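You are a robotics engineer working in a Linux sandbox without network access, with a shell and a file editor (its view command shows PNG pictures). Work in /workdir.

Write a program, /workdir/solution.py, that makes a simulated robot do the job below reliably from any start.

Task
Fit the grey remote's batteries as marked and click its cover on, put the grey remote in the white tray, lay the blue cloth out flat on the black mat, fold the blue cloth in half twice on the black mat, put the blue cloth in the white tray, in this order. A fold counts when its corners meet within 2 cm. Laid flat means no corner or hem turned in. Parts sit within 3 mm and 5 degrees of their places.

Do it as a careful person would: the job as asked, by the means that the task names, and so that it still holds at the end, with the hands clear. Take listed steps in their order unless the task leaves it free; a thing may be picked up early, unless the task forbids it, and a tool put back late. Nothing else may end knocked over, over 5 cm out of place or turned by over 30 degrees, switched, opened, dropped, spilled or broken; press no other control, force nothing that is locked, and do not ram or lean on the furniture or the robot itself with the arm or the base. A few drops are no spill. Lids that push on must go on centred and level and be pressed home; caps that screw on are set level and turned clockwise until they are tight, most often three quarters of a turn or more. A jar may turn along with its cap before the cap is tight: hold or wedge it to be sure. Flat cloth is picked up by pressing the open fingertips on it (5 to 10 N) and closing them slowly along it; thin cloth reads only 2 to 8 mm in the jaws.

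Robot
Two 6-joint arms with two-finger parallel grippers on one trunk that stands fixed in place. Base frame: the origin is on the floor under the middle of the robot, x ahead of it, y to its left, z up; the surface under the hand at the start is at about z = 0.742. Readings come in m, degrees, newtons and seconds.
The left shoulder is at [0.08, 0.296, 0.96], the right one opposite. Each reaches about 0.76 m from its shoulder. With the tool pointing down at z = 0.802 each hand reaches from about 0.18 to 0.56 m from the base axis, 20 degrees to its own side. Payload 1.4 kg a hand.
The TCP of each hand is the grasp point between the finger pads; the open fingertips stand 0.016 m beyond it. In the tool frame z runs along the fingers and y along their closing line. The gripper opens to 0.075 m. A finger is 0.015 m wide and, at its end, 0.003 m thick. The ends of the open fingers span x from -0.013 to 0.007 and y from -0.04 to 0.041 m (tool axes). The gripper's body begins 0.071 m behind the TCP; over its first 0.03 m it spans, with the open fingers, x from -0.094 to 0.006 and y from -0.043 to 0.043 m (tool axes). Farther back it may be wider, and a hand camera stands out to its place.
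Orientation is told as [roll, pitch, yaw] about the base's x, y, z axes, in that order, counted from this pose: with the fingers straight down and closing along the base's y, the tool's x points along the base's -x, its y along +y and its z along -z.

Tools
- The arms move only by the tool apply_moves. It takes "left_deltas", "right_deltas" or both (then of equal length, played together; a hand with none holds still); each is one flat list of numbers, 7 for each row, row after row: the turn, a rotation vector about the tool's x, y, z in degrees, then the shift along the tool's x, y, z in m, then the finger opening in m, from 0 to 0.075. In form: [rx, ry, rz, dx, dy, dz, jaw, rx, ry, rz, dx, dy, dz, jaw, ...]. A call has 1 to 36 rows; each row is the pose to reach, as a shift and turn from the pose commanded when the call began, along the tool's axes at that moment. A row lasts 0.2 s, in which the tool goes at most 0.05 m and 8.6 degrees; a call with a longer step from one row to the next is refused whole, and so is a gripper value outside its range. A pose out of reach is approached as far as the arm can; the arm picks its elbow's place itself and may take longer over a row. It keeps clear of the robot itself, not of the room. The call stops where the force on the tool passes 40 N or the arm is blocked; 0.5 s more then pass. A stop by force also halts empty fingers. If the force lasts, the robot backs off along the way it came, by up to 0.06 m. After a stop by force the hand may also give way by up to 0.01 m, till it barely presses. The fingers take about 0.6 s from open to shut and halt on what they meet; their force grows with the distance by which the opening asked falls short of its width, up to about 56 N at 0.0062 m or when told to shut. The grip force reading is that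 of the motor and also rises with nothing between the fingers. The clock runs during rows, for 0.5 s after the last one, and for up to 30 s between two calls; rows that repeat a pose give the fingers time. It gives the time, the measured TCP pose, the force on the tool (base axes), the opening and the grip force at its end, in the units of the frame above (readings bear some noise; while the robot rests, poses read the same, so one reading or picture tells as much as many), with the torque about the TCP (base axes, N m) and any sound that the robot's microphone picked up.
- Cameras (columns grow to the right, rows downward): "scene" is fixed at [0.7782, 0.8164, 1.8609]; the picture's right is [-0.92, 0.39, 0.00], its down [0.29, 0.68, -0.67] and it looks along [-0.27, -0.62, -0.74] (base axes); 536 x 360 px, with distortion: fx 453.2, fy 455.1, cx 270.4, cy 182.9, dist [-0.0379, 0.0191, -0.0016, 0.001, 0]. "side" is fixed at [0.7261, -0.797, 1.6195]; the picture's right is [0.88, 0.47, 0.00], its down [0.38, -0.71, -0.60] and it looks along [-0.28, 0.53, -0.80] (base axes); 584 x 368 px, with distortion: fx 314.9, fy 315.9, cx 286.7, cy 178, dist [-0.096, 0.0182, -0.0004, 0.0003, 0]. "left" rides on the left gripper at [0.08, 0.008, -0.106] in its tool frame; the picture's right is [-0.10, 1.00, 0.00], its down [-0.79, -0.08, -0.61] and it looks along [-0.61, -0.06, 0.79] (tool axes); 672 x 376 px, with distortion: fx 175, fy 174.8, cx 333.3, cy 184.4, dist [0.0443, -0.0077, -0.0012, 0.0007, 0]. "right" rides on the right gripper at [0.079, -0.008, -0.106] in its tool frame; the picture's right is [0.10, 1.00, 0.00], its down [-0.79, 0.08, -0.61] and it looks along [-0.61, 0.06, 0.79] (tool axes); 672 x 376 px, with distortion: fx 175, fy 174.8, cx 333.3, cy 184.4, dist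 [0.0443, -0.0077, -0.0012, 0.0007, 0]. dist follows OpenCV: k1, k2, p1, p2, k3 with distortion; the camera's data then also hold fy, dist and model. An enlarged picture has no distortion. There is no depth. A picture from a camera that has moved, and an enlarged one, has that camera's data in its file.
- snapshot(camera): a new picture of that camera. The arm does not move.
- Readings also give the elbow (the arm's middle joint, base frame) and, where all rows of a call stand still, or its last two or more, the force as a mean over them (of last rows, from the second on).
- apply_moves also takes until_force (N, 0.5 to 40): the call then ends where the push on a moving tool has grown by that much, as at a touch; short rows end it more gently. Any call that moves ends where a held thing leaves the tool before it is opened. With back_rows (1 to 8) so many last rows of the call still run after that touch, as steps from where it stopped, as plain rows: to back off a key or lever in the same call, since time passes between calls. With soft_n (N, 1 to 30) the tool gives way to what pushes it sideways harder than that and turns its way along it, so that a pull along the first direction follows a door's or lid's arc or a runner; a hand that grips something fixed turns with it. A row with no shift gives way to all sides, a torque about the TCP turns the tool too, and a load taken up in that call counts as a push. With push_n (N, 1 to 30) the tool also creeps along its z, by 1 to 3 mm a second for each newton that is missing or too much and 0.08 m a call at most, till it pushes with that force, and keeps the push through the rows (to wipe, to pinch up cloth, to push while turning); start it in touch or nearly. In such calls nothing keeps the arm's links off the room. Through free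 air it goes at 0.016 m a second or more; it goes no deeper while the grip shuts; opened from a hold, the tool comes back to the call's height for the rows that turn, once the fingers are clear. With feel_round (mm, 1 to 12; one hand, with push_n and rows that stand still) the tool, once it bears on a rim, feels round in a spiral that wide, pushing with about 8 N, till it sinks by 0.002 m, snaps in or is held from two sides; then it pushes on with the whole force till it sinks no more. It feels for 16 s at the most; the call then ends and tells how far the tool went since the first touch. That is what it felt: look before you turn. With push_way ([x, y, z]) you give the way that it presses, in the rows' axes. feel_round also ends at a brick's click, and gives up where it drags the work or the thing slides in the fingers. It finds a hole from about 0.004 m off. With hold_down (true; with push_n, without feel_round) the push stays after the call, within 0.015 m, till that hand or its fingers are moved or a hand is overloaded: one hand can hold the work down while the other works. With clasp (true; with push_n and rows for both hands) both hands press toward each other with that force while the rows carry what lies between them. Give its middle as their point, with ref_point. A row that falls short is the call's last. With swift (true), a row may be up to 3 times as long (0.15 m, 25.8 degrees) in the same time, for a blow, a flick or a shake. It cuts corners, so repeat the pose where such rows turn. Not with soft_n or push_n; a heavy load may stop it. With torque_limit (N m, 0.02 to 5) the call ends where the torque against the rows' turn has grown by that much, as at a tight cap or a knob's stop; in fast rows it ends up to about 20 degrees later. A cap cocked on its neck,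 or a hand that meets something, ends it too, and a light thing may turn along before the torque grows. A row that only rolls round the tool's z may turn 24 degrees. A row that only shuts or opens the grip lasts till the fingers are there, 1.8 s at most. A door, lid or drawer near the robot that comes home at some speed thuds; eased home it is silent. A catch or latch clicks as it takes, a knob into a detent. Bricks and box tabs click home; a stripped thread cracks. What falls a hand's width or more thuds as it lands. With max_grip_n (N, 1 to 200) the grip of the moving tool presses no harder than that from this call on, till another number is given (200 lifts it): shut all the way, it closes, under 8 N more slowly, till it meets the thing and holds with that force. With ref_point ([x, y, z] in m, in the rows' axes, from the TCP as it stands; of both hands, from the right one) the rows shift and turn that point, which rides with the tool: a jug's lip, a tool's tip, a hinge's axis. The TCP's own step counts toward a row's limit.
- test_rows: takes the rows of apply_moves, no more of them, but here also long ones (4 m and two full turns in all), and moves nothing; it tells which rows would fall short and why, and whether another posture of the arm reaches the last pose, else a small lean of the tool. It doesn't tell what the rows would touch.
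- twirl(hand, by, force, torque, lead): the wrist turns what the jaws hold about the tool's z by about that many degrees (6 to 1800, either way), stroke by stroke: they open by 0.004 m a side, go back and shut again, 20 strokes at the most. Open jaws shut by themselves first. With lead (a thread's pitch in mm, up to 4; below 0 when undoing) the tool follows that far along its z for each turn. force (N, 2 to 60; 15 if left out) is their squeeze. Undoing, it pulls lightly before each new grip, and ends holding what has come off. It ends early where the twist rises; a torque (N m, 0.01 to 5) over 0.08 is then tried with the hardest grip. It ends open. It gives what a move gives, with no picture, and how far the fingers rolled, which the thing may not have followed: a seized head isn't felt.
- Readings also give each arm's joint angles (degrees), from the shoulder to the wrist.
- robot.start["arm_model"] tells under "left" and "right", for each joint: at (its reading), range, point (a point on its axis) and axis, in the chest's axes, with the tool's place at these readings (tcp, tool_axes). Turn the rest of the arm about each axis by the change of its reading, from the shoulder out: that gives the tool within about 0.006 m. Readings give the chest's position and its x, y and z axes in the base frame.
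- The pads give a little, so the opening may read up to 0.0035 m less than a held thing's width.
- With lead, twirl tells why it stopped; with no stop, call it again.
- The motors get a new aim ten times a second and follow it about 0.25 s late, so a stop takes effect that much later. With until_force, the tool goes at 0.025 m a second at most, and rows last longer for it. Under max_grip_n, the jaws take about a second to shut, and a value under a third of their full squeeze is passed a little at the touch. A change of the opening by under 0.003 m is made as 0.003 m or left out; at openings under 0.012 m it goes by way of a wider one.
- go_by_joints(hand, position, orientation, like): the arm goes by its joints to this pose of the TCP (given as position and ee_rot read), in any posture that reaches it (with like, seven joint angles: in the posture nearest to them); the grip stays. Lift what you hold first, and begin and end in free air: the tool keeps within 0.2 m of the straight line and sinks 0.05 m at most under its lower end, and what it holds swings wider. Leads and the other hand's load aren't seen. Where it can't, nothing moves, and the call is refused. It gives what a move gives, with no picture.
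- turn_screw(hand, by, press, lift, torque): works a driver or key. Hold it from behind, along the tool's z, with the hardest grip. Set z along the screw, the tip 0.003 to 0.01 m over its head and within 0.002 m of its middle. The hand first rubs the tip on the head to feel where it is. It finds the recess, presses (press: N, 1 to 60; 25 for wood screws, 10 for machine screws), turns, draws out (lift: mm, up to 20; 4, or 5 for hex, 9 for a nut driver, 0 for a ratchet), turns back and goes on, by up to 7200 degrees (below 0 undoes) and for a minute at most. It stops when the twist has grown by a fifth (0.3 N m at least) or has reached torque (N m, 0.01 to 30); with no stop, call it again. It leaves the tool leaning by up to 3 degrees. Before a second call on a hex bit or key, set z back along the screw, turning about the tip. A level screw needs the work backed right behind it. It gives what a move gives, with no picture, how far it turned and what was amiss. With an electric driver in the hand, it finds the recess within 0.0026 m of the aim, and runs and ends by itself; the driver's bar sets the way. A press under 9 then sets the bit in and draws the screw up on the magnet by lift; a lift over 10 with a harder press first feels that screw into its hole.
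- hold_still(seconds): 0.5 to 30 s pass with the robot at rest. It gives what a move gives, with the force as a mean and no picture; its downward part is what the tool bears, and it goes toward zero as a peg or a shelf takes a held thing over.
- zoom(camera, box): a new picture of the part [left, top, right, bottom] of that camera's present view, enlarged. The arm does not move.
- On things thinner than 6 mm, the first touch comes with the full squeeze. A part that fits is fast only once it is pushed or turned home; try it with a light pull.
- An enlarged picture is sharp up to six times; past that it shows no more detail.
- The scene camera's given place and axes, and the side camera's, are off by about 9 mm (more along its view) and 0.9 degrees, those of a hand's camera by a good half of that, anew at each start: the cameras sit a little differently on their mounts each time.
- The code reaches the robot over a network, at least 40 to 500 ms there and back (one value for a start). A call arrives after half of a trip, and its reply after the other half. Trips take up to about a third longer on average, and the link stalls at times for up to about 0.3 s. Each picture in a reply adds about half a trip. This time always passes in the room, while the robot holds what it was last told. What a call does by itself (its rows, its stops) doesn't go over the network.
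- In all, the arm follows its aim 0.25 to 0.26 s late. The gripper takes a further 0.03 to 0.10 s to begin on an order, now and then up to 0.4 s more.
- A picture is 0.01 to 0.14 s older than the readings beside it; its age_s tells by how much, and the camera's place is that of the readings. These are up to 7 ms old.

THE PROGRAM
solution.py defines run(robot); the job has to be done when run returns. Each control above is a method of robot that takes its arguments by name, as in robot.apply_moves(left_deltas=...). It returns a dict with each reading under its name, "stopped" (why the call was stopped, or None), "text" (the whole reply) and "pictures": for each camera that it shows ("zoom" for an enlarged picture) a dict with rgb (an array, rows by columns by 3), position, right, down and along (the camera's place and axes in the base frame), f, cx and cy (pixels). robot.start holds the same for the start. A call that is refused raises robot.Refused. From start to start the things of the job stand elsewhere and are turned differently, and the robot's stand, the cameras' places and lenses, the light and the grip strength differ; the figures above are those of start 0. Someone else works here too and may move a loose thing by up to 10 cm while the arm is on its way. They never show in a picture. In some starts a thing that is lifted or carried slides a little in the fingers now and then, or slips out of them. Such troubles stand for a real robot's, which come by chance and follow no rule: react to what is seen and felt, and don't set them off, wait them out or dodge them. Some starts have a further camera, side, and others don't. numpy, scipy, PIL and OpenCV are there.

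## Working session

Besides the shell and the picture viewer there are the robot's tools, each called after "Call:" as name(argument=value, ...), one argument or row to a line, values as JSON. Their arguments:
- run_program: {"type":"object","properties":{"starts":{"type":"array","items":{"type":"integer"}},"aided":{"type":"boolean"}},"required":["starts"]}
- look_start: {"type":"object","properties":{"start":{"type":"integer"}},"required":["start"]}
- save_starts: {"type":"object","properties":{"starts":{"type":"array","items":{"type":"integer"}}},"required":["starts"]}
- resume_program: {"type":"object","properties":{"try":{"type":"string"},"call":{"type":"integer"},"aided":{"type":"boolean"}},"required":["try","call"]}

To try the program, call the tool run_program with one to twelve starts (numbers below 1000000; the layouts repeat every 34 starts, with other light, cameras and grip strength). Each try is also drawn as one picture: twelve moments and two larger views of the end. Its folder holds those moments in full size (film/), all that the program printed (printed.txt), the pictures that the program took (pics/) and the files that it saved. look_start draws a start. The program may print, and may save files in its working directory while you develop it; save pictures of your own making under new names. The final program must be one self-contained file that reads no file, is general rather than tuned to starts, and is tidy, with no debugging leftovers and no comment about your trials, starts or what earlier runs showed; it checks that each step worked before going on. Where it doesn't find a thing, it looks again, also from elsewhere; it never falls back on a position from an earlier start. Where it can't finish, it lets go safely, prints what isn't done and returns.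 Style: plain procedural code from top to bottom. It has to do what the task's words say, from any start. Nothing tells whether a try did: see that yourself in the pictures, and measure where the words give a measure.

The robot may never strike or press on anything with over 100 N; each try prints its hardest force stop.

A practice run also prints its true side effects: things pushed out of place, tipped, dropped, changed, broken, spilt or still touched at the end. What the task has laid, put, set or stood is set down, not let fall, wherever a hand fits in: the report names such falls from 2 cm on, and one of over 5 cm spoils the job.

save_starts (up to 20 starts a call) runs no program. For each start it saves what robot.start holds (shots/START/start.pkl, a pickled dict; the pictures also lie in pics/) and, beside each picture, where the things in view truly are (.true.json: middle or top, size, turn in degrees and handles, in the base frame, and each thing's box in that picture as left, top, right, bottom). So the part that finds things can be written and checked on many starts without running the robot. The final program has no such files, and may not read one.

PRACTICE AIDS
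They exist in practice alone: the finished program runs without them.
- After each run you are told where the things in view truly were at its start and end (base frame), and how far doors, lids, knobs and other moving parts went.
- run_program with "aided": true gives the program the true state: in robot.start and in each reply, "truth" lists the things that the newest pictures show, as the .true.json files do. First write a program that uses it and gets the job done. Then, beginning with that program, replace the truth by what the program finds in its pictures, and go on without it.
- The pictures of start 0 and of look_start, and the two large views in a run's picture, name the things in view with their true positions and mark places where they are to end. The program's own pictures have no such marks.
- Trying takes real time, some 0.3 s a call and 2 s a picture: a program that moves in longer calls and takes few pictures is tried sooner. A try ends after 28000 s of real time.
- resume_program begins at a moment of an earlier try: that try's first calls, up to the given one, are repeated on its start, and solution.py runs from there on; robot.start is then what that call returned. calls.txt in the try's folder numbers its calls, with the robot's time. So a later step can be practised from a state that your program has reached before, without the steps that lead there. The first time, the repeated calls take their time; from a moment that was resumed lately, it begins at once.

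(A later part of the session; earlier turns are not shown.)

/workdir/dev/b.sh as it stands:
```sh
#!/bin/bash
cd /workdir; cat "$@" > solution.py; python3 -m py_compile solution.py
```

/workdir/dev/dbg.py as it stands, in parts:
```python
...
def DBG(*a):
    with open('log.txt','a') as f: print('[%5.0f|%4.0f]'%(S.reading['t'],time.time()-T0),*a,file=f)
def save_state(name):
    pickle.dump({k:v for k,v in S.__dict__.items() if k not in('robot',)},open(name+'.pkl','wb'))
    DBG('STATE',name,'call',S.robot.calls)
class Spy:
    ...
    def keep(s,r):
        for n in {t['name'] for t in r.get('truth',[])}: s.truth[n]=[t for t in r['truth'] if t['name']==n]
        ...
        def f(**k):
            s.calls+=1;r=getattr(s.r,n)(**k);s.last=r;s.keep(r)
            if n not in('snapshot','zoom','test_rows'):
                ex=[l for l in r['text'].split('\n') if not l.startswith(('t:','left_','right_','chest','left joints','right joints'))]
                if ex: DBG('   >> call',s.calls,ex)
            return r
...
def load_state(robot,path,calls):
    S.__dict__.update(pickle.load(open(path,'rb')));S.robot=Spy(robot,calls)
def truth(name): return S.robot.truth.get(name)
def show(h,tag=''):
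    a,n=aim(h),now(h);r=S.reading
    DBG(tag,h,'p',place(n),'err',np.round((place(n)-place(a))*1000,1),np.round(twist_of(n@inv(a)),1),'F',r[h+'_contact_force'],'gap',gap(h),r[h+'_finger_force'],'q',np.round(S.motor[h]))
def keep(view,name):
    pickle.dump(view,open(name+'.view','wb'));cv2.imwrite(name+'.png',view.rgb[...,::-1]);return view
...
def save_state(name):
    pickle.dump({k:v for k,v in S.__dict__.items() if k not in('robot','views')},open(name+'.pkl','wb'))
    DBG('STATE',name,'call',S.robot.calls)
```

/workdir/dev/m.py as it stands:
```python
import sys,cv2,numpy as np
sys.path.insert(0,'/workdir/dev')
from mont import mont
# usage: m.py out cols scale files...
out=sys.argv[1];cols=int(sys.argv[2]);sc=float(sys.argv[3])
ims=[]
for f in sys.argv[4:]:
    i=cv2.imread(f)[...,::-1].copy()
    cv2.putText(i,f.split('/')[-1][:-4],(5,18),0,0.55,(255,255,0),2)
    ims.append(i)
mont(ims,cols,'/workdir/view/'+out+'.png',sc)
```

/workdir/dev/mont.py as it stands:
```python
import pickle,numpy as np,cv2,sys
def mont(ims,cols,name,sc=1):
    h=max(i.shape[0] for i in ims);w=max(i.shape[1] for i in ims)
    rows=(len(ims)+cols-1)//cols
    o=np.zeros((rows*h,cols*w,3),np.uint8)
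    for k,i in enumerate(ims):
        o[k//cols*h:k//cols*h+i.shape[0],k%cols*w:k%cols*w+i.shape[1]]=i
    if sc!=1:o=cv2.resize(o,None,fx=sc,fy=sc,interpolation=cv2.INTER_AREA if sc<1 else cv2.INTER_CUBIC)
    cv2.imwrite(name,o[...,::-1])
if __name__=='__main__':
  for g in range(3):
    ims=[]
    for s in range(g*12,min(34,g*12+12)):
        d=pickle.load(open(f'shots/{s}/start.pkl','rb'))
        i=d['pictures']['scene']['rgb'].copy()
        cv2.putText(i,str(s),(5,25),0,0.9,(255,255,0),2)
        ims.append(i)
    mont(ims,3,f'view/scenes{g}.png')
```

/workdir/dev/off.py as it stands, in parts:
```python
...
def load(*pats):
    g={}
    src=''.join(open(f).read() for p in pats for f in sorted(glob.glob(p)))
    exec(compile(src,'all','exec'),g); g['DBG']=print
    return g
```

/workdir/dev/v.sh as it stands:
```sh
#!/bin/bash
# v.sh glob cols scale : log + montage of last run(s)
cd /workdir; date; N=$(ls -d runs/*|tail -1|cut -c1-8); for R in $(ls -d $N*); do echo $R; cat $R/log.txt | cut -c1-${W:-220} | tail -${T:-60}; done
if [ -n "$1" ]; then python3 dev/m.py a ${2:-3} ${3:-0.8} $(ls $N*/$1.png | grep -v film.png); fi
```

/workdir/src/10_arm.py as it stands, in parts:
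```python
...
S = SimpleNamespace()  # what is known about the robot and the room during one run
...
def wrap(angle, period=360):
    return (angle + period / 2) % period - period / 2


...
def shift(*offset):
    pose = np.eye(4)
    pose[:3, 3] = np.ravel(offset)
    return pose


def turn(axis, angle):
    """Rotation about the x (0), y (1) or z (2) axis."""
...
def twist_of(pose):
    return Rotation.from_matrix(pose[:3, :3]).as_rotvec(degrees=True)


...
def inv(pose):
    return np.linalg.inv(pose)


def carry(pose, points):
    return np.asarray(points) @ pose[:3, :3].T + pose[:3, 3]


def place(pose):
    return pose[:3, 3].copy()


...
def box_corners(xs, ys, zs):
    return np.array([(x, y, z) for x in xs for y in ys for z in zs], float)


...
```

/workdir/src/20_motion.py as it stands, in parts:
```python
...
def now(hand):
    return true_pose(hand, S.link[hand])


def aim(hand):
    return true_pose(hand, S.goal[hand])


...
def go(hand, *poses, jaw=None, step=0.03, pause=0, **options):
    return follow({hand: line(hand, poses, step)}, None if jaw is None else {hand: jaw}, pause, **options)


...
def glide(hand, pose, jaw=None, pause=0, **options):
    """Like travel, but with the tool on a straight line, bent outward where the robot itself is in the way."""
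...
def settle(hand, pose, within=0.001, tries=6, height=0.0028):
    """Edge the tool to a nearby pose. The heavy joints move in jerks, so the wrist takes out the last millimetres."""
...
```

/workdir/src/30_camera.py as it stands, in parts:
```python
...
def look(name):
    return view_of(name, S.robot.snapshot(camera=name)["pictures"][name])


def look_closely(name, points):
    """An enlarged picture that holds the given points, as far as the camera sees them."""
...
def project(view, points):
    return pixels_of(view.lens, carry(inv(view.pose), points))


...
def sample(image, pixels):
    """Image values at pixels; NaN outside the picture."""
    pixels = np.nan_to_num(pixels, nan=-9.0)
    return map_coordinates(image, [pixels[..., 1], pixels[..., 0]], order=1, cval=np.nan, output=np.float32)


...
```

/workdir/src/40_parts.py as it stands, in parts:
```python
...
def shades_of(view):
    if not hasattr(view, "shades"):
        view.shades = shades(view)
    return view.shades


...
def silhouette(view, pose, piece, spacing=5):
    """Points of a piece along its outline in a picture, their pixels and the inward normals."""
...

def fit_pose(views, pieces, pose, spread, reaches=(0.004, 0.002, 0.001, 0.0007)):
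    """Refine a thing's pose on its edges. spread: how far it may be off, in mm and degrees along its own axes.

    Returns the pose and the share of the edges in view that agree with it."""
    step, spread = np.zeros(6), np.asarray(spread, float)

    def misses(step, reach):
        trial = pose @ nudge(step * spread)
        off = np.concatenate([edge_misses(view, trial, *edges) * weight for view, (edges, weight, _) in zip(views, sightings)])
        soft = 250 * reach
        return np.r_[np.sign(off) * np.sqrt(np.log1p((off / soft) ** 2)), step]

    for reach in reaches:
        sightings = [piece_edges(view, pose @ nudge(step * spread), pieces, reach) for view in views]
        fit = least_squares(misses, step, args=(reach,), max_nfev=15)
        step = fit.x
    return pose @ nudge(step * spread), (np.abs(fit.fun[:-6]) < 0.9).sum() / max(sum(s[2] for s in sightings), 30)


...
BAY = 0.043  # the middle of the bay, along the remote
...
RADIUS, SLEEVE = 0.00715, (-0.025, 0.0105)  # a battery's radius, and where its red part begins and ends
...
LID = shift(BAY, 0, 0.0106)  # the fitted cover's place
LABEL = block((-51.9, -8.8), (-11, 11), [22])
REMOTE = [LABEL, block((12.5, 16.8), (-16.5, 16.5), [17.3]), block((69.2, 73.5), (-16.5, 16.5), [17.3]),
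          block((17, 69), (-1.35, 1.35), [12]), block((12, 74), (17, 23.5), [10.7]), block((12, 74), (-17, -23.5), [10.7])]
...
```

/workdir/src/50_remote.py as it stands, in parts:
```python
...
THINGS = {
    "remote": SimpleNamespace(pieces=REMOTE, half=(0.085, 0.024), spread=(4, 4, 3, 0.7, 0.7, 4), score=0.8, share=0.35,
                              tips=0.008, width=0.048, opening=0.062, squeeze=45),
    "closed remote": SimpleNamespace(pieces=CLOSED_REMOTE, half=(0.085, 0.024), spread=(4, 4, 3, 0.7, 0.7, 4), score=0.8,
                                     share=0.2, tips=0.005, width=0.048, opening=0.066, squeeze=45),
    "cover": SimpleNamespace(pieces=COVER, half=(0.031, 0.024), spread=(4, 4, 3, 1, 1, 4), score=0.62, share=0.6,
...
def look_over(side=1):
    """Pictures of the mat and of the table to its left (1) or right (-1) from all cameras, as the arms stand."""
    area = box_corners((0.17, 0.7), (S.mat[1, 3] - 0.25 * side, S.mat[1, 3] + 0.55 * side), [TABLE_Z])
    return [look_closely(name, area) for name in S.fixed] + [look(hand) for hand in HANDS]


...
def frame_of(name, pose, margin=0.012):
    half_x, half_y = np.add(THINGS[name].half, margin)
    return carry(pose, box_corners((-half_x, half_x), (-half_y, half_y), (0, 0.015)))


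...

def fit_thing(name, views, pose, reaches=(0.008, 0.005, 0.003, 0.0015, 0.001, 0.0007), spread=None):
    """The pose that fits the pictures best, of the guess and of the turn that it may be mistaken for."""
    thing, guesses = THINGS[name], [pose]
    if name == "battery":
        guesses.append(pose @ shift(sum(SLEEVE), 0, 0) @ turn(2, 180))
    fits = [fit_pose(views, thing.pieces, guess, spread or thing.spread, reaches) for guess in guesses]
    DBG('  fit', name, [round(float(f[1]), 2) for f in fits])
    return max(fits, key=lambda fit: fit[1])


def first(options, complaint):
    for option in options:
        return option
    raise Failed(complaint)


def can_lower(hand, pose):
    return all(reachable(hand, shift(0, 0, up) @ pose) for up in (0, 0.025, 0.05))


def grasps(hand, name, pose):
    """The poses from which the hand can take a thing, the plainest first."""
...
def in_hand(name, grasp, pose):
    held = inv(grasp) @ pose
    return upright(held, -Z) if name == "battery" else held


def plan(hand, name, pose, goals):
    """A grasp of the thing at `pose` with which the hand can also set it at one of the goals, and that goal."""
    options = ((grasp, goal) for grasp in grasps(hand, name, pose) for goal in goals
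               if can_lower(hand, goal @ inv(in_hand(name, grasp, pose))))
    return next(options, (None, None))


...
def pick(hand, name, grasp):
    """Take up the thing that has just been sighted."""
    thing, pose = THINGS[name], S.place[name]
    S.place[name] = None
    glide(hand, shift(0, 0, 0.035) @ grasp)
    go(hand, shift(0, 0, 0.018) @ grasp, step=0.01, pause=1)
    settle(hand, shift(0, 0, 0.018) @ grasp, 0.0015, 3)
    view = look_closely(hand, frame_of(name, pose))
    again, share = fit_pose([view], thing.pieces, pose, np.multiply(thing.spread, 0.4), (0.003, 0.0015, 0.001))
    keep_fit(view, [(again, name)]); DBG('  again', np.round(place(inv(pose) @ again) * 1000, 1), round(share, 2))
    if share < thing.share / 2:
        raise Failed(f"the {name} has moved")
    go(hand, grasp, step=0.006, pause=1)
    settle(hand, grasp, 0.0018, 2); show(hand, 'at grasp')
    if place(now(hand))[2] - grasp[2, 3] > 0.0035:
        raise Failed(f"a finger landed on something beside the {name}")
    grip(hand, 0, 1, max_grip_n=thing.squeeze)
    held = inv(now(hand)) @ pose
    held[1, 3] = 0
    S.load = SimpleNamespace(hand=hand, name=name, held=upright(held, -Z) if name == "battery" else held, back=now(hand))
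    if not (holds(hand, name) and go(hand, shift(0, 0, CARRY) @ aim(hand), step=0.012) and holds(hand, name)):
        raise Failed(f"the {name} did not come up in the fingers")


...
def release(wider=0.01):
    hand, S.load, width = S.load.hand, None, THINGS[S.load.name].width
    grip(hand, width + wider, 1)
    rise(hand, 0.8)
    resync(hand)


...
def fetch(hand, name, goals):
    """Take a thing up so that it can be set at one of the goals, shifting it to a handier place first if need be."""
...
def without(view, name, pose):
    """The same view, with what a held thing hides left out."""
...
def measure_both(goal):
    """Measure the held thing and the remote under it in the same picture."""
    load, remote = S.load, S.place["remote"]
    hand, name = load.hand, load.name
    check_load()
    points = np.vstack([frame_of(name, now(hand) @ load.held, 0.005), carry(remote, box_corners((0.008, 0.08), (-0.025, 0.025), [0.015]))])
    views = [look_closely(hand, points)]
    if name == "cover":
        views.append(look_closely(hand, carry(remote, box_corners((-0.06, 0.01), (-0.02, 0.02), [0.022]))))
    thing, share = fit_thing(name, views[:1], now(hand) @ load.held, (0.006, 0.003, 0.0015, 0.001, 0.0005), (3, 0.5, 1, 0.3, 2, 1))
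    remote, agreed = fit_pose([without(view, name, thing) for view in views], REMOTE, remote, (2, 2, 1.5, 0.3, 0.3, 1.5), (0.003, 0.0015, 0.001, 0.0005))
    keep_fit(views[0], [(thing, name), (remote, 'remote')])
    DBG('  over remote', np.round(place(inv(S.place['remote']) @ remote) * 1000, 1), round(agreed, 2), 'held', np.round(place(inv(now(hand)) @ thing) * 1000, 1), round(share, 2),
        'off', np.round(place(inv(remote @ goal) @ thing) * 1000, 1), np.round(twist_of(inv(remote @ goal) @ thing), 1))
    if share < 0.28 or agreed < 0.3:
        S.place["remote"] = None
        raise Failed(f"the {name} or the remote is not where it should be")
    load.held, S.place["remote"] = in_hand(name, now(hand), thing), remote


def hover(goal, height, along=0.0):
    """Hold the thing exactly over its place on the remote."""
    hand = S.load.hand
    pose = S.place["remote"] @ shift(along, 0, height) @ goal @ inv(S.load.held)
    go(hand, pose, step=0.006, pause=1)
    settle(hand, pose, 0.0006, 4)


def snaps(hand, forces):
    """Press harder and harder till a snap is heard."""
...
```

View /workdir/view/a.png

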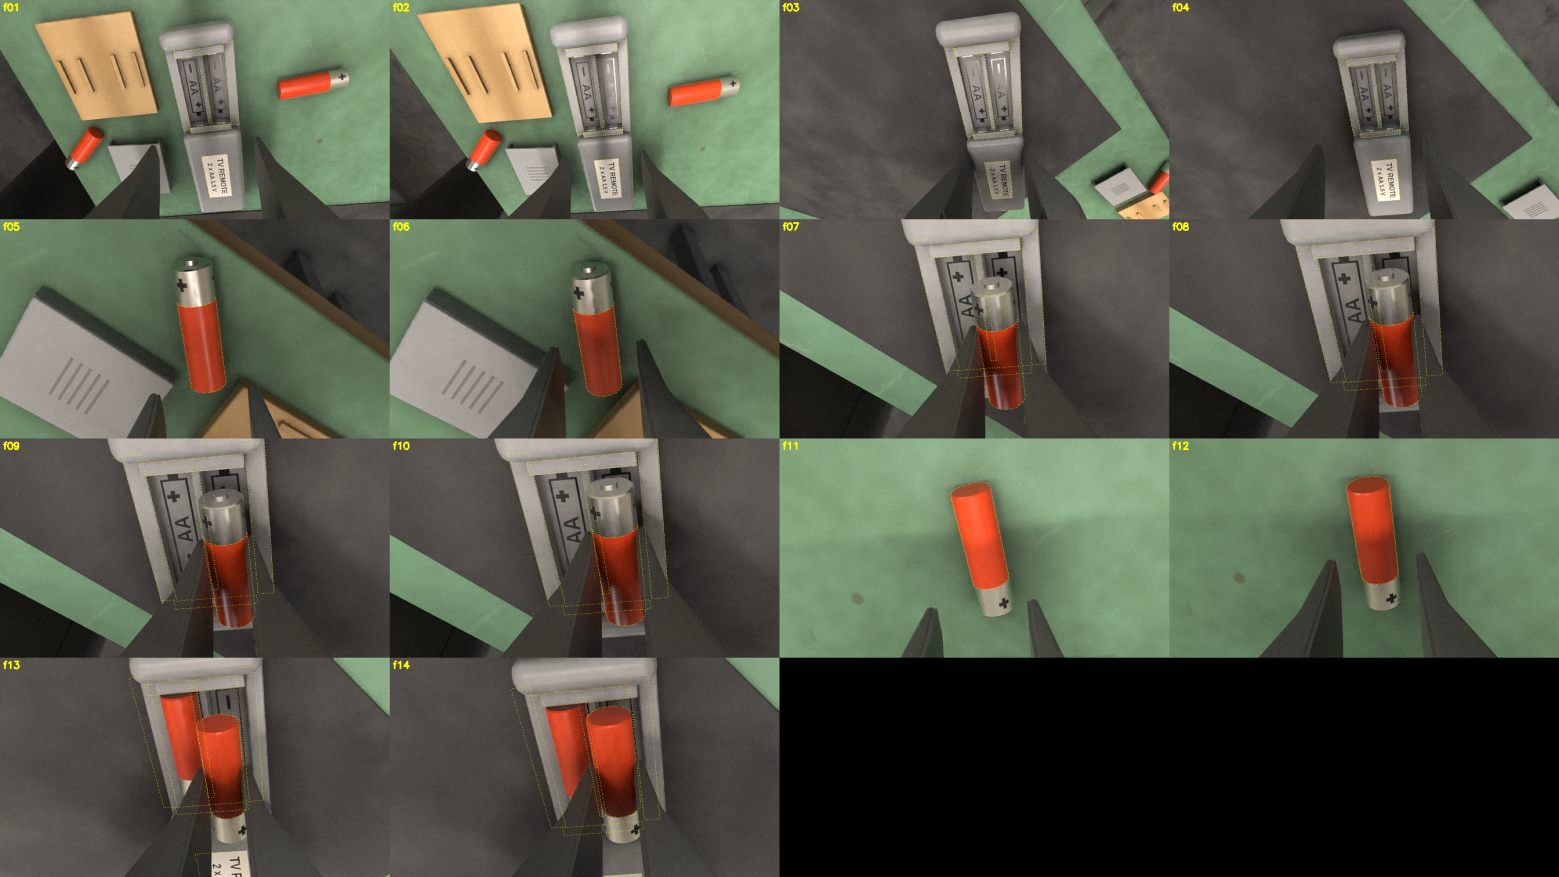

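```bash
cd /workdir; python3 - <<'E'
s=open('src/40_parts.py').read()
s=s.replace('''def fit_pose(views''','''def line_up(views, pieces, pose, reach, yaws=(0,)):
    """The pose, shifted by up to `reach` over the table and turned by one of the yaws, at which most edges show."""
    steps = np.arange(-reach, reach + 1e-6, reach / 7)
    offsets, best = box_corners(steps, steps, [0]), (-np.inf, pose)
    for yaw in yaws:
        trial, score = pose @ turn(2, yaw), -np.linalg.norm(offsets, axis=1) / reach
        for view in views:
            across = 0.12 * reach * view.lens.matrix[0, 0] / carry(inv(view.pose), place(pose))[2]
            for piece in pieces:
                points, _, normal = silhouette(view, trial, piece, 8)
                pixels, image = project(view, carry(trial, points + offsets[:, None])), getattr(shades_of(view), piece.shade)
                step = sample(image, pixels + across * normal) - sample(image, pixels - across * normal)
                score = score + np.nansum(np.clip(step / 0.08, -0.3, 1), axis=1)
        if score.max() > best[0]:
            best = (score.max(), trial @ shift(offsets[score.argmax()]))
    return best[1]


def fit_pose(views''')
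s=s.replace("def fit_pose(views, pieces, pose, spread, reaches=(0.004, 0.002, 0.001, 0.0007)):","def fit_pose(views, pieces, pose, spread, reaches=(0.003, 0.0015, 0.001, 0.0006)):")
open('src/40_parts.py','w').write(s)
s=open('src/50_remote.py').read()
a=s.index('def fit_thing(');b=s.index('def first(')
s=s[:a]+'''def fit_thing(name, views, pose, spread=None):
    """The pose that fits the pictures best, of the guess and of the turn that it may be mistaken for."""
    thing, guesses = THINGS[name], [pose]
    if name == "battery":
        guesses.append(pose @ shift(sum(SLEEVE), 0, 0) @ turn(2, 180))
    if spread is None:
        guesses = [line_up(views, thing.pieces, guess, 0.012, (-6, -3, 0, 3, 6)) for guess in guesses]
    fits = [fit_pose(views, thing.pieces, guess, spread or thing.spread, (0.005, 0.003, 0.0015, 0.001, 0.0006)) for guess in guesses]
    DBG('  fit', name, [round(float(f[1]), 2) for f in fits])
    return max(fits, key=lambda fit: fit[1])


'''+s[b:]
s=s.replace("np.multiply(thing.spread, 0.4), (0.003, 0.0015, 0.001))","np.multiply(thing.spread, 0.4))")
s=s.replace('''now(hand) @ load.held, (0.006, 0.003, 0.0015, 0.001, 0.0005), (3, 0.5, 1, 0.3, 2, 1))
    remote, agreed = fit_pose([without(view, name, thing) for view in views], REMOTE, remote, (2, 2, 1.5, 0.3, 0.3, 1.5), (0.003, 0.0015, 0.001, 0.0005))''',
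'''now(hand) @ load.held, (3, 0.5, 1, 0.3, 2, 1))
    bare = [without(view, name, thing) for view in views]
    remote, agreed = fit_pose(bare, REMOTE, line_up(bare, REMOTE, remote, 0.007, (-3, 0, 3)), (2, 2, 1.5, 0.3, 0.3, 1.5), (0.002, 0.001, 0.0006))''')
s=s.replace('''    options = ((grasp, goal) for grasp in grasps(hand, name, pose) for goal in goals
               if can_lower(hand, goal @ inv(in_hand(name, grasp, pose))))
    return next(options, (None, None))''','''    for grasp in grasps(hand, name, pose) if len(goals) else ():
        for goal in goals:
            down = goal @ inv(in_hand(name, grasp, pose))
            label_in_view = name != "cover" or down[:3, 0] @ S.place["remote"][:3, 0] < 0
            if label_in_view and can_lower(hand, down):
                return grasp, goal
    return None, None''')
open('src/50_remote.py','w').write(s)
E
cat > dev/e9.py <<'E'


def tb():
    look('scene');r=truth('grey remote')[0];R=shift(r['centre'])@turn(2,r['yaw']+180)@shift(0,0,-.011)
    return [(np.round(carry(inv(R),t['centre'])*1000,1).tolist(),wrap(t['yaw']-r['yaw'],180),t['tilt']) for t in truth('battery cover')][0],r['centre']
@guard
def run(robot):
    load_state(robot,'/workdir/runs/039_start0/two.pkl',152); h='left'
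    goal = fetch("left", "cover", [S.place["remote"] @ LID @ turn(2, flip) for flip in (0, 180)])
    goal=inv(S.place['remote'])@goal
    glide(h, S.place["remote"] @ shift(0, 0, 0.034) @ goal @ inv(S.load.held))
    hover(goal,.028);measure_both(goal);hover(goal,.015);measure_both(goal);save_state('cover')
    for dx,dy in((0,0),(1.5,0),(3,0),(-1.5,0),(-3,0),(0,2),(0,-2),(0,0)):
        hover(goal,.015);measure_both(goal)
        P=S.place['remote']@shift(dx/1000,dy/1000,0)@goal@inv(S.load.held)
        go(h,shift(0,0,.014)@P,step=.005,pause=1);settle(h,shift(0,0,.014)@P,.0006,4)
        a=tb()
        go(h,shift(0,0,.003)@P,step=.003,pause=2)
        DBG(dx,dy,'above',a,'down',tb(),'hand',np.round(place(inv(S.place['remote']@LID)@now(h)@S.load.held)*1000,1),S.reading['left_contact_force'])
        if any('cover' in x for x in S.heard):break
        go(h,shift(0,0,.016)@aim(h),step=.008)
E
dev/b.sh src/[1-5]*.py dev/dbg.py dev/e9.py
```

```text
(no output)
```

Call:
resume_program(
  try="039_start0",
  call=152,
  aided=true,
)

```text
start 0: the program ran to its end; ended at 318 s after 86 calls; force stops 0; side effects: hb cover is still touched; picture: runs/040_start0/film.png
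truly, at the start (base frame, m): grey remote middle [0.394, 0.238, 0.751], turned -89.0 degrees; red battery middle [0.274, 0.236, 0.747], turned -140.0 degrees; red battery middle [0.474, 0.276, 0.747], turned 5.0 degrees; battery cover middle [0.322, 0.209, 0.746], turned -93.0 degrees; white tray top [0.516, -0.465, 0.744], turned -70.0 degrees; blue cloth middle [0.645, 0.296, 0.763], its own corners [[0.549, 0.357, 0.741], [0.558, 0.257, 0.741], [0.701, 0.225, 0.746], [0.655, 0.39, 0.741]], 23% lying open; black mat top [0.486, -0.08, 0.742], turned -90.0 degrees; battery rest middle [0.319, 0.3, 0.745], turned -90.0 degrees
truly, at the end (base frame, m): grey remote middle [0.362, 0.024, 0.753], turned 46.0 degrees; red battery middle [0.339, -0.012, 0.756], turned 47.0 degrees; red battery middle [0.326, 0.0, 0.756], turned 46.0 degrees; battery cover middle [0.34, 0.002, 0.773], turned -133.0 degrees; white tray top [0.516, -0.465, 0.744], turned -70.0 degrees; blue cloth middle [0.645, 0.296, 0.763], its own corners [[0.549, 0.357, 0.741], [0.558, 0.257, 0.741], [0.701, 0.225, 0.746], [0.655, 0.39, 0.741]], 23% lying open; black mat top [0.486, -0.08, 0.742], turned -90.0 degrees; battery rest middle [0.319, 0.3, 0.745], turned -90.0 degrees; white tray middle [0.516, -0.465, 0.752], turned -70.0 degrees; round lens middle [0.336, -0.755, 0.758], turned -90.0 degrees; round lens middle [0.386, -0.755, 0.758], turned -90.0 degrees
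```

```bash
cd /workdir; dev/v.sh 'f0[1-6]*' 3 0.7
```

```text
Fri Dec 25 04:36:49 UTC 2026
runs/040_start0
[  234| 106] search cover [0.318 0.2   0.74 ] 85 0.96
[  239| 109]   fit cover [0.96]
[  242| 111]   again [ 1.1 -0.  -0.3] 0.91
[  244| 112] at grasp left p [0.3192 0.2003 0.761 ] err [ 0.1  0.1 -0.2] [ 0.1  0.3 -0.3] F [-0.5, -0.9, 1.6] gap 0.0603 0.1 q [ 25.  26. 129.  27.  87. -66.]
[  256| 122]   fit cover [0.75]
[  256| 122]   over remote [-3.8 -2.  -1.2] 0.76 held [ 1.2  0.8 17.9] 0.75 off [-1.6 -0.  27.2] [ 0.7  1.  -0.4]
[  262| 127]   fit cover [0.83]
[  262| 128]   over remote [ 1.9 -0.5 -1. ] 0.76 held [ 1.2  0.9 17.9] 0.83 off [-0.6  0.2 15. ] [0.2 1.3 0.5]
[  262| 128] STATE cover call 181
[  265| 131]   fit cover [0.86]
[  265| 131]   over remote [-0.3  0.4  0.2] 0.74 held [ 1.3  1.  17.8] 0.86 off [-1.8  2.2 14.2] [ 0.5  0.5 -0.2]
[  269| 135] 0 0 above (([43.8, -0.8, 30.0], 0.0, 1), [0.362, 0.024, 0.753]) down (([43.9, 0.6, 29.0], 0.0, 1), [0.362, 0.024, 0.753]) hand [-0.2  2.1 12.1] [0.9, -0.1, 7.4]
[  272| 139]   fit cover [0.83]
[  272| 139]   over remote [ 0.7  0.2 -0.1] 0.72 held [ 0.9  0.8 18. ] 0.83 off [-1.8  0.  15. ] [ 0.4  1.2 -0.1]
[  277| 144] 1.5 0 above (([45.9, -1.5, 31.0], 0.0, 1), [0.362, 0.024, 0.753]) down (([46.0, -0.1, 29.0], 0.0, 1), [0.362, 0.024, 0.753]) hand [ 2.   1.  12.3] [0.5, 0.8, 6.0]
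[  280| 148]   fit cover [0.82]
[  280| 148]   over remote [-2.3 -0.2 -0. ] 0.67 held [ 0.8  0.7 18. ] 0.82 off [-2.9  0.6 14.7] [ 0.2  0.2 -0.1]
[  284| 153] 3 0 above (([45.2, -0.8, 30.0], 0.0, 1), [0.362, 0.024, 0.753]) down (([45.2, -0.8, 29.0], 0.0, 1), [0.362, 0.024, 0.753]) hand [ 3.1  0.3 12.3] [0.3, 0.5, 7.0]
[  291| 160]   fit cover [0.8]
[  291| 161]   over remote [-5.9  0.   0.3] 0.41 held [ 0.8  0.7 18. ] 0.8 off [-6.3  0.5 11.1] [ 0.4 -0.4 -0. ]
[  298| 167] -1.5 0 above (([35.3, -0.6, 32.0], 0.0, 1), [0.362, 0.024, 0.753]) down (([35.3, -2.0, 28.0], 0.0, 2), [0.362, 0.024, 0.753]) hand [-1.2 -0.4 10.2] [-2.4, 2.2, 6.5]
[  302| 172]   fit cover [0.81]
[  302| 172]   over remote [-3.2  0.1 -0.2] 0.3 held [-0.2  0.7 16. ] 0.81 off [-4.5  1.1 14.1] [0.5 4.4 0.2]
[  311| 179] -3 0 above (([29.0, -1.2, 28.0], 1.0, 5), [0.362, 0.024, 0.753]) down (([29.7, -1.9, 27.0], 0.0, 6), [0.362, 0.024, 0.753]) hand [-3.5 -0.8 11. ] [-1.1, -0.5, 5.5]
[  317| 185]   fit cover [0.9]
[  317| 185]   over remote [-3.5  0.2  0.8] 0.28 held [ 1.   0.7 18. ] 0.9 off [-3.8  0.4 12.9] [ 0.4 -5.5  0.3]
[  317| 185] Traceback (most recent call last):
  File "solution.py", line 1391, in run
    try: f(robot)
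         ~^^^^^^^
  File "solution.py", line 1432, in run
    hover(goal,.015);measure_both(goal)
                     ~~~~~~~~~~~~^^^^^^
  File "solution.py", line 1306, in measure_both
    raise Failed(f"the {name} or the remote is not where it should be")
<run_path>.Failed: the cover or the remote is not where it should be
```

View /workdir/view/a.png

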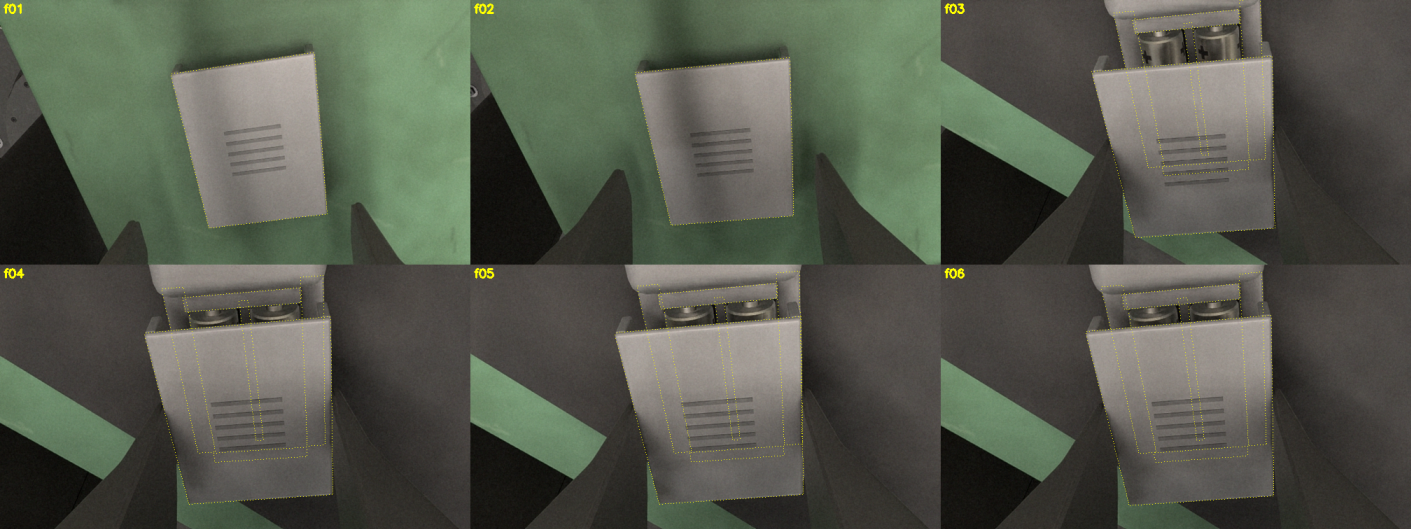

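```bash
cd /workdir; python3 -c "
import json
d=json.load(open('shots/0/pics/000_scene.true.json'))
for t in (d if isinstance(d,list) else d['things']):
    if t['name'] in('grey remote','battery cover','red battery'): print(t)
"; python3 dev/m.py a 3 0.75 runs/040_start0/f0[789].png runs/040_start0/pics/*zoom*.png 2>/dev/null; ls runs/040_start0/pics | grep png | grep zoom | tr '\n' ' '
```

```text
{'name': 'grey remote', 'centre': [0.394, 0.238, 0.751], 'size': [0.17, 0.048, 0.022], 'yaw': -89.0, 'tilt': 0, 'foot_top_z': [0.74, 0.762], 'box': [303, 239, 347, 295]}
{'name': 'red battery', 'centre': [0.274, 0.236, 0.747], 'size': [0.05, 0.014, 0.015], 'yaw': -140.0, 'tilt': 0, 'foot_top_z': [0.74, 0.754], 'box': [355, 244, 366, 260]}
{'name': 'red battery', 'centre': [0.474, 0.276, 0.747], 'size': [0.05, 0.014, 0.015], 'yaw': 5.0, 'tilt': 0, 'foot_top_z': [0.74, 0.754], 'box': [295, 282, 313, 294]}
{'name': 'battery cover', 'centre': [0.322, 0.209, 0.746], 'size': [0.061, 0.048, 0.012], 'yaw': -93.0, 'tilt': 0, 'foot_top_z': [0.74, 0.751], 'box': [330, 238, 353, 262]}
186_zoom.png 187_zoom.png 192_zoom.png 195_zoom.png 206_zoom.png 207_zoom.png 212_zoom.png 213_zoom.png 216_zoom.png 217_zoom.png 225_zoom.png 226_zoom.png 233_zoom.png 234_zoom.png 245_zoom.png 246_zoom.png 256_zoom.png 257_zoom.png 270_zoom.png 271_zoom.png 
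```

```bash
cd /workdir; R=runs/040_start0; python3 dev/m.py a 3 0.75 $R/f0[78].png $R/f09.png $R/pics/{234,246,257}_zoom.png
```

```text
(no output)
```

View /workdir/view/a.png

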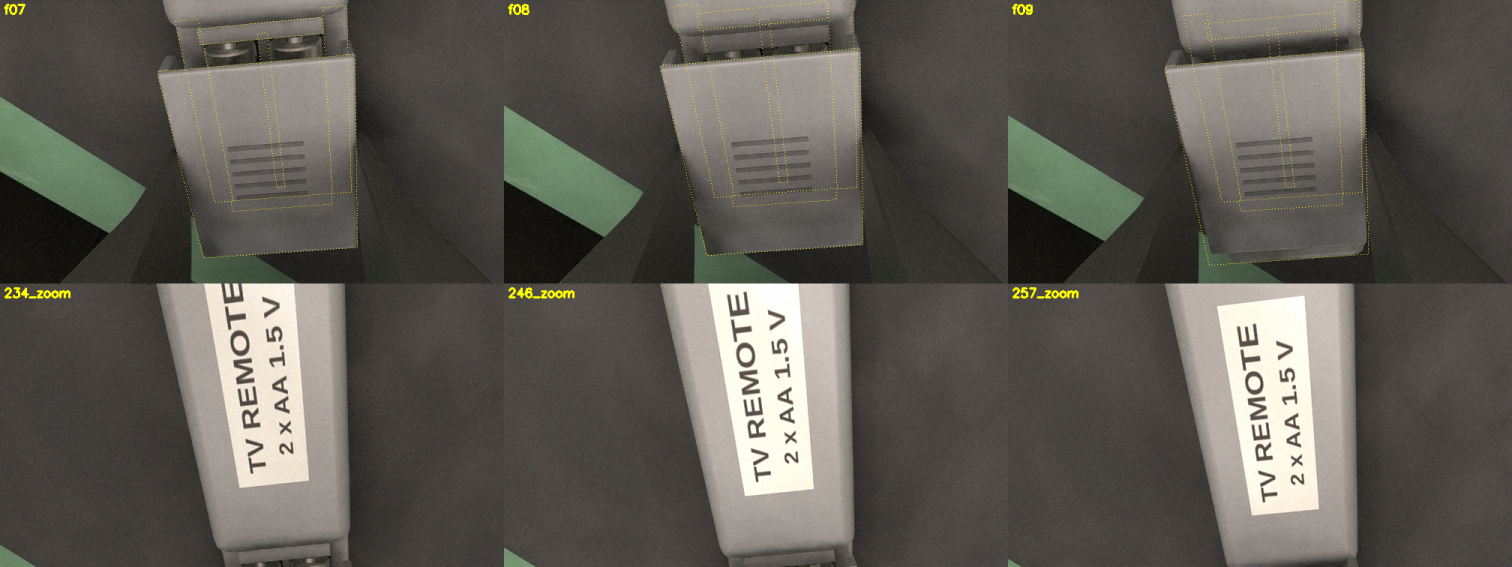

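```bash
cd /workdir; python3 - <<'E'
s=open('src/50_remote.py').read()
s=s.replace('''    remote, agreed = fit_pose(bare, REMOTE, line_up(bare, REMOTE, remote, 0.007, (-3, 0, 3)), (2, 2, 1.5, 0.3, 0.3, 1.5), (0.002, 0.001, 0.0006))''',
'''    remote = line_up(bare, [LABEL] if name == "cover" else REMOTE, remote, 0.007, (-3, 0, 3))
    if name == "cover":
        remote, _ = fit_pose(bare, [LABEL], remote, (2, 2, 1.5, 0.3, 0.3, 1.5))
    remote, agreed = fit_pose(bare, REMOTE, remote, (2, 2, 1.5, 0.3, 0.3, 1.5), (0.0012, 0.0006) if name == "cover" else (0.002, 0.001, 0.0006))''')
open('src/50_remote.py','w').write(s)
E
cat > dev/e9.py <<'E'


def tb():
    look('scene');r=truth('grey remote')[0];R=shift(r['centre'])@turn(2,r['yaw']+180)@shift(0,0,-.011)
    return [(np.round(carry(inv(R),t['centre'])*1000,1).tolist(),wrap(t['yaw']-r['yaw'],180),t['tilt']) for t in truth('battery cover')][0],r['centre']
@guard
def run(robot):
    load_state(robot,'/workdir/runs/040_start0/cover.pkl',181); h='left'
    goal=min([LID@turn(2,f) for f in(0,180)],key=lambda g:np.linalg.norm(twist_of(inv(S.place['remote']@g)@now(h)@S.load.held)))
    for dx,dy in((-.5,0),(-1,0),(-1.5,0),(-2,0),(-2.5,0),(.5,0),(0,0)):
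        hover(goal,.016);measure_both(goal)
        P=S.place['remote']@shift(dx/1000,dy/1000,0)@goal@inv(S.load.held)
        go(h,shift(0,0,.015)@P,step=.005,pause=1);settle(h,shift(0,0,.015)@P,.0004,4)
        go(h,shift(0,0,.006)@P,step=.003,pause=2)
        DBG(dx,dy,'down',tb(),'hand',np.round(place(inv(S.place['remote']@LID)@now(h)@S.load.held)*1000,1),S.reading['left_contact_force'])
        go(h,shift(0,0,.014)@aim(h),step=.008)
E
dev/b.sh src/[1-5]*.py dev/dbg.py dev/e9.py
```

```text
(no output)
```

Call:
resume_program(
  try="040_start0",
  call=181,
  aided=true,
)

```text
start 0: the program ran to its end; ended at 357 s after 91 calls; force stops 0; side effects: hb cover is still touched; picture: runs/041_start0/film.png
truly, at the start (base frame, m): grey remote middle [0.394, 0.238, 0.751], turned -89.0 degrees; red battery middle [0.274, 0.236, 0.747], turned -140.0 degrees; red battery middle [0.474, 0.276, 0.747], turned 5.0 degrees; battery cover middle [0.322, 0.209, 0.746], turned -93.0 degrees; white tray top [0.516, -0.465, 0.744], turned -70.0 degrees; blue cloth middle [0.645, 0.296, 0.763], its own corners [[0.549, 0.357, 0.741], [0.558, 0.257, 0.741], [0.701, 0.225, 0.746], [0.655, 0.39, 0.741]], 23% lying open; black mat top [0.486, -0.08, 0.742], turned -90.0 degrees; battery rest middle [0.319, 0.3, 0.745], turned -90.0 degrees
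truly, at the end (base frame, m): grey remote middle [0.362, 0.024, 0.753], turned 46.0 degrees; red battery middle [0.339, -0.012, 0.756], turned 47.0 degrees; red battery middle [0.326, 0.0, 0.756], turned 46.0 degrees; battery cover middle [0.332, -0.009, 0.78], turned -134.0 degrees; white tray top [0.516, -0.465, 0.744], turned -70.0 degrees; blue cloth middle [0.645, 0.296, 0.763], its own corners [[0.549, 0.357, 0.741], [0.558, 0.257, 0.741], [0.701, 0.225, 0.746], [0.655, 0.39, 0.741]], 23% lying open; black mat top [0.486, -0.08, 0.742], turned -90.0 degrees; battery rest middle [0.319, 0.3, 0.745], turned -90.0 degrees; white tray middle [0.516, -0.465, 0.752], turned -70.0 degrees; round lens middle [0.336, -0.755, 0.758], turned -90.0 degrees; round lens middle [0.386, -0.755, 0.758], turned -90.0 degrees
```

```bash
cd /workdir; dev/v.sh | grep -v ' fit '
```

```text
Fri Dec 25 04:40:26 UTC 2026
runs/041_start0
[  264|  25]   over remote [-0.2  0.3 -0.2] 0.73 held [ 1.2  0.8 17.9] 0.85 off [-1.8  1.2 15.6] [ 0.3  0.3 -0.1]
[  272|  32] -0.5 0 down (([43.1, -1.5, 29.0], 0.0, 1), [0.362, 0.024, 0.753]) hand [-0.7 -0.3 12.4] [-0.7, 1.8, 6.5]
[  280|  39]   over remote [ 0.3 -0.1 -0.1] 0.75 held [ 1.2  0.8 17.9] 0.83 off [-2.2 -1.1 13.1] [-0.1  0.2 -0.1]
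[  284|  43] -1 0 down (([44.6, -0.1, 29.0], 0.0, 1), [0.362, 0.024, 0.753]) hand [-0.7  1.7 12.3] [0.4, -0.9, 7.6]
[  292|  50]   over remote [-0.5  0.2  0.4] 0.75 held [ 1.6  1.  17.3] 0.82 off [-2.1  2.5 15. ] [ 0.9  0.5 -0.2]
[  300|  56] -1.5 0 down (([43.1, -0.0, 29.0], 0.0, 1), [0.362, 0.024, 0.753]) hand [-1.2  1.3 13. ] [0.5, 0.1, 7.1]
[  305|  62]   over remote [ 0.8 -0.  -0.2] 0.71 held [ 1.1  0.8 17.9] 0.84 off [-1.9  0.9 16.1] [-0.1  0.9  0.4]
[  314|  69] -2 0 down (([43.1, -1.5, 29.0], 0.0, 1), [0.362, 0.024, 0.753]) hand [-1.9  0.  12.2] [0.0, 0.7, 6.6]
[  321|  77]   over remote [-0.5 -0.1  0.5] 0.76 held [ 1.   0.8 18. ] 0.85 off [-2.3  2.  12.5] [-0.1  0.5  0. ]
[  329|  83] -2.5 0 down (([42.4, -0.7, 23.0], 0.0, 1), [0.362, 0.024, 0.753]) hand [-2.6  0.9  5.9] [0.4, -0.4, 1.7]
[  337|  90]   over remote [ 0.   0.4 -0.4] 0.73 held [ 1.   0.8 18. ] 0.84 off [-2.5  1.9 13.8] [0.3 0.3 0.1]
[  344|  97] 0.5 0 down (([45.2, -0.8, 29.0], 0.0, 1), [0.362, 0.024, 0.753]) hand [ 0.7  0.7 12.2] [0.5, 0.7, 5.9]
[  347| 101]   over remote [-0.6  0.1  0.4] 0.75 held [ 0.9  0.8 18. ] 0.81 off [-2.3  0.9 15.1] [ 0.5  0.3 -0.2]
[  355| 108] 0 0 down (([44.6, -0.1, 29.0], 0.0, 1), [0.362, 0.024, 0.753]) hand [ 0.4  1.2 11.8] [0.5, 0.3, 7.0]
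```

```bash
cd /workdir; cat > dev/e9.py <<'E'


def tb():
    look('scene');r=truth('grey remote')[0];R=shift(r['centre'])@turn(2,r['yaw']+180)@shift(0,0,-.011)
    return [(np.round(carry(inv(R),t['centre'])*1000,1).tolist(),wrap(t['yaw']-r['yaw'],180),t['tilt']) for t in truth('battery cover')][0],r['centre']
@guard
def run(robot):
    load_state(robot,'/workdir/runs/040_start0/cover.pkl',181); h='left'
    goal=min([LID@turn(2,f) for f in(0,180)],key=lambda g:np.linalg.norm(twist_of(inv(S.place['remote']@g)@now(h)@S.load.held)))
    def at(x,z,pitch=0): return S.place['remote']@shift(BAY+x/1000,0,.0106+z/1000)@turn(1,pitch)@inv(LID)@goal@inv(S.load.held)
    def rec(tag): DBG(tag,tb(),'hand',np.round(place(inv(S.place['remote']@LID)@now(h)@S.load.held)*1000,1),S.reading['left_contact_force'])
    for x0,x1,z in((1,-7,8),(-6,2,8),(1,-7,5)):
        hover(goal,.017);measure_both(goal)
        go(h,at(x0,16),at(x0,z),step=.004,pause=1);rec('on rim')
        go(h,at(x1,z),step=.0006,pause=1);rec('slid')
        go(h,shift(0,0,.014)@aim(h),step=.008)
    for x0 in(-6,):
        hover(goal,.017);measure_both(goal)
        go(h,at(x0,19,8),at(x0,11.5,8),step=.004,pause=1);rec('tilted')
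        go(h,at(x0+6,11.5,8),step=.001,pause=1);rec('slid')
        go(h,at(x0+6.5,6,0),step=.0007,pause=1);rec('level')
    go(h,at(x0+6.5,1,0),step=.002,pause=1);rec('down')
    snaps(h,(8,14,20,28));rec('pressed')
    release(.008);rec('free');keep(look_closely(h,frame_of('remote',S.place['remote'])),'p1')
    S.views=look_over();save_state('closed')
E
dev/b.sh src/[1-5]*.py dev/dbg.py dev/e9.py
```

```text
(no output)
```

Call:
resume_program(
  try="040_start0",
  call=181,
  aided=true,
)

```text
start 0: the program ran to its end; ended at 331 s after 57 calls; force stops 0; side effects: none; picture: runs/042_start0/film.png
truly, at the start (base frame, m): grey remote middle [0.394, 0.238, 0.751], turned -89.0 degrees; red battery middle [0.274, 0.236, 0.747], turned -140.0 degrees; red battery middle [0.474, 0.276, 0.747], turned 5.0 degrees; battery cover middle [0.322, 0.209, 0.746], turned -93.0 degrees; white tray top [0.516, -0.465, 0.744], turned -70.0 degrees; blue cloth middle [0.645, 0.296, 0.763], its own corners [[0.549, 0.357, 0.741], [0.558, 0.257, 0.741], [0.701, 0.225, 0.746], [0.655, 0.39, 0.741]], 23% lying open; black mat top [0.486, -0.08, 0.742], turned -90.0 degrees; battery rest middle [0.319, 0.3, 0.745], turned -90.0 degrees
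truly, at the end (base frame, m): grey remote middle [0.361, 0.024, 0.753], turned 46.0 degrees; red battery middle [0.338, -0.012, 0.755], turned 46.0 degrees; red battery middle [0.325, 0.001, 0.755], turned 46.0 degrees; battery cover middle [0.332, -0.006, 0.759], turned -134.0 degrees; white tray top [0.516, -0.465, 0.744], turned -70.0 degrees; blue cloth middle [0.645, 0.296, 0.763], its own corners [[0.549, 0.357, 0.741], [0.558, 0.257, 0.741], [0.701, 0.225, 0.746], [0.655, 0.39, 0.741]], 23% lying open; black mat top [0.486, -0.08, 0.742], turned -90.0 degrees; battery rest middle [0.319, 0.3, 0.745], turned -90.0 degrees; white tray middle [0.516, -0.465, 0.752], turned -70.0 degrees; round lens middle [0.336, -0.755, 0.758], turned -90.0 degrees; round lens middle [0.386, -0.755, 0.758], turned -90.0 degrees
```

```bash
cd /workdir; dev/v.sh | grep -v ' fit '
```

```text
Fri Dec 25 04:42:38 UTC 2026
runs/042_start0
[  265|   4]   over remote [0.4 0.7 0.7] 0.63 held [ 1.3  0.7 18. ] 0.84 off [-1.6  1.2 17.5] [ 0.2  0.5 -0.1]
[  267|   6] on rim (([46.0, -0.1, 29.0], 0.0, 1), [0.362, 0.024, 0.753]) hand [ 0.7  0.7 12. ] [-0.2, 0.2, 5.3]
[  271|  11] slid (([40.3, 1.4, 29.0], 0.0, 1), [0.362, 0.024, 0.753]) hand [-5.2  2.6 12.1] [2.9, -4.9, -0.3]
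[  279|  19]   over remote [-0.6 -0.  -0.5] 0.63 held [ 1.2  0.7 17.9] 0.85 off [-3.   0.3 15.4] [0.1 0.5 0.1]
[  281|  21] on rim (([38.9, 1.4, 28.0], 0.0, 2), [0.362, 0.024, 0.753]) hand [-5.6  2.5 11. ] [0.2, -2.2, 4.1]
[  285|  26] slid (([42.4, 0.7, 26.0], 0.0, 3), [0.362, 0.024, 0.753]) hand [-1.7  0.7  9.8] [-2.9, 3.8, 0.4]
[  293|  33]   over remote [-1.5 -0.5 -0.2] 0.7 held [ 1.2  0.9 17.9] 0.86 off [-1.4  2.3 15.4] [ 0.6 -0.5  0.1]
[  295|  35] on rim (([43.9, 0.6, 29.0], 0.0, 1), [0.361, 0.024, 0.753]) hand [ 1.9  1.4 12.4] [-0.8, 0.0, 7.0]
[  300|  40] slid (([45.3, 0.6, 28.0], 0.0, 1), [0.362, 0.024, 0.753]) hand [ 0.9  2.2 12.3] [0.9, -5.5, 1.2]
[  306|  47]   over remote [2.3 0.1 0.2] 0.75 held [ 1.   0.8 17.9] 0.76 off [ 0.3  1.2 16.1] [0.4 0.8 0.4]
[  308|  50] tilted (([43.8, -0.8, 32.0], 0.0, 8), [0.362, 0.024, 0.753]) hand [-2.4  1.1 15.7] [-1.2, 0.8, 4.4]
[  311|  53] slid (([43.8, -0.8, 33.0], 0.0, 9), [0.362, 0.024, 0.753]) hand [-0.8  0.5 16.4] [-2.6, 5.4, 3.5]
[  314|  57] level (([43.1, -0.0, 29.0], 0.0, 2), [0.362, 0.024, 0.753]) hand [-1.7  1.1 12.6] [2.1, -3.2, -0.3]
[  316|  59] down (([43.1, -0.0, 27.0], 0.0, 1), [0.362, 0.024, 0.753]) hand [-1.8  0.8 10.5] [-1.0, 1.2, 6.7]
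[  320|  63]   press 8 []
[  324|  68]   press 14 []
[  324|  70]    >> call 233 ['heard: snap']
[  327|  72]   press 20 ['heard: snap']
[  327|  73] pressed (([41.7, -0.0, 17.0], 0.0, 0), [0.361, 0.024, 0.753]) hand [-2.7  0.7 -0.4] [0.1, -1.8, 0.1]
[  330|  75] Traceback (most recent call last):
  File "solution.py", line 1394, in run
    try: f(robot)
         ~^^^^^^^
  File "solution.py", line 1445, in run
    release(.008);rec('free');keep(look_closely(h,frame_of('remote',S.place['remote'])),'p1')
                  ~~~^^^^^^^^
  File "solution.py", line 1432, in rec
    def rec(tag): DBG(tag,tb(),'hand',np.round(place(inv(S.place['remote']@LID)@now(h)@S.load.held)*1000,1),S.reading['left_contact_force'])
                                                                                       ^^^^^^^^^^^
AttributeError: 'NoneType' object has no attribute 'held'
```

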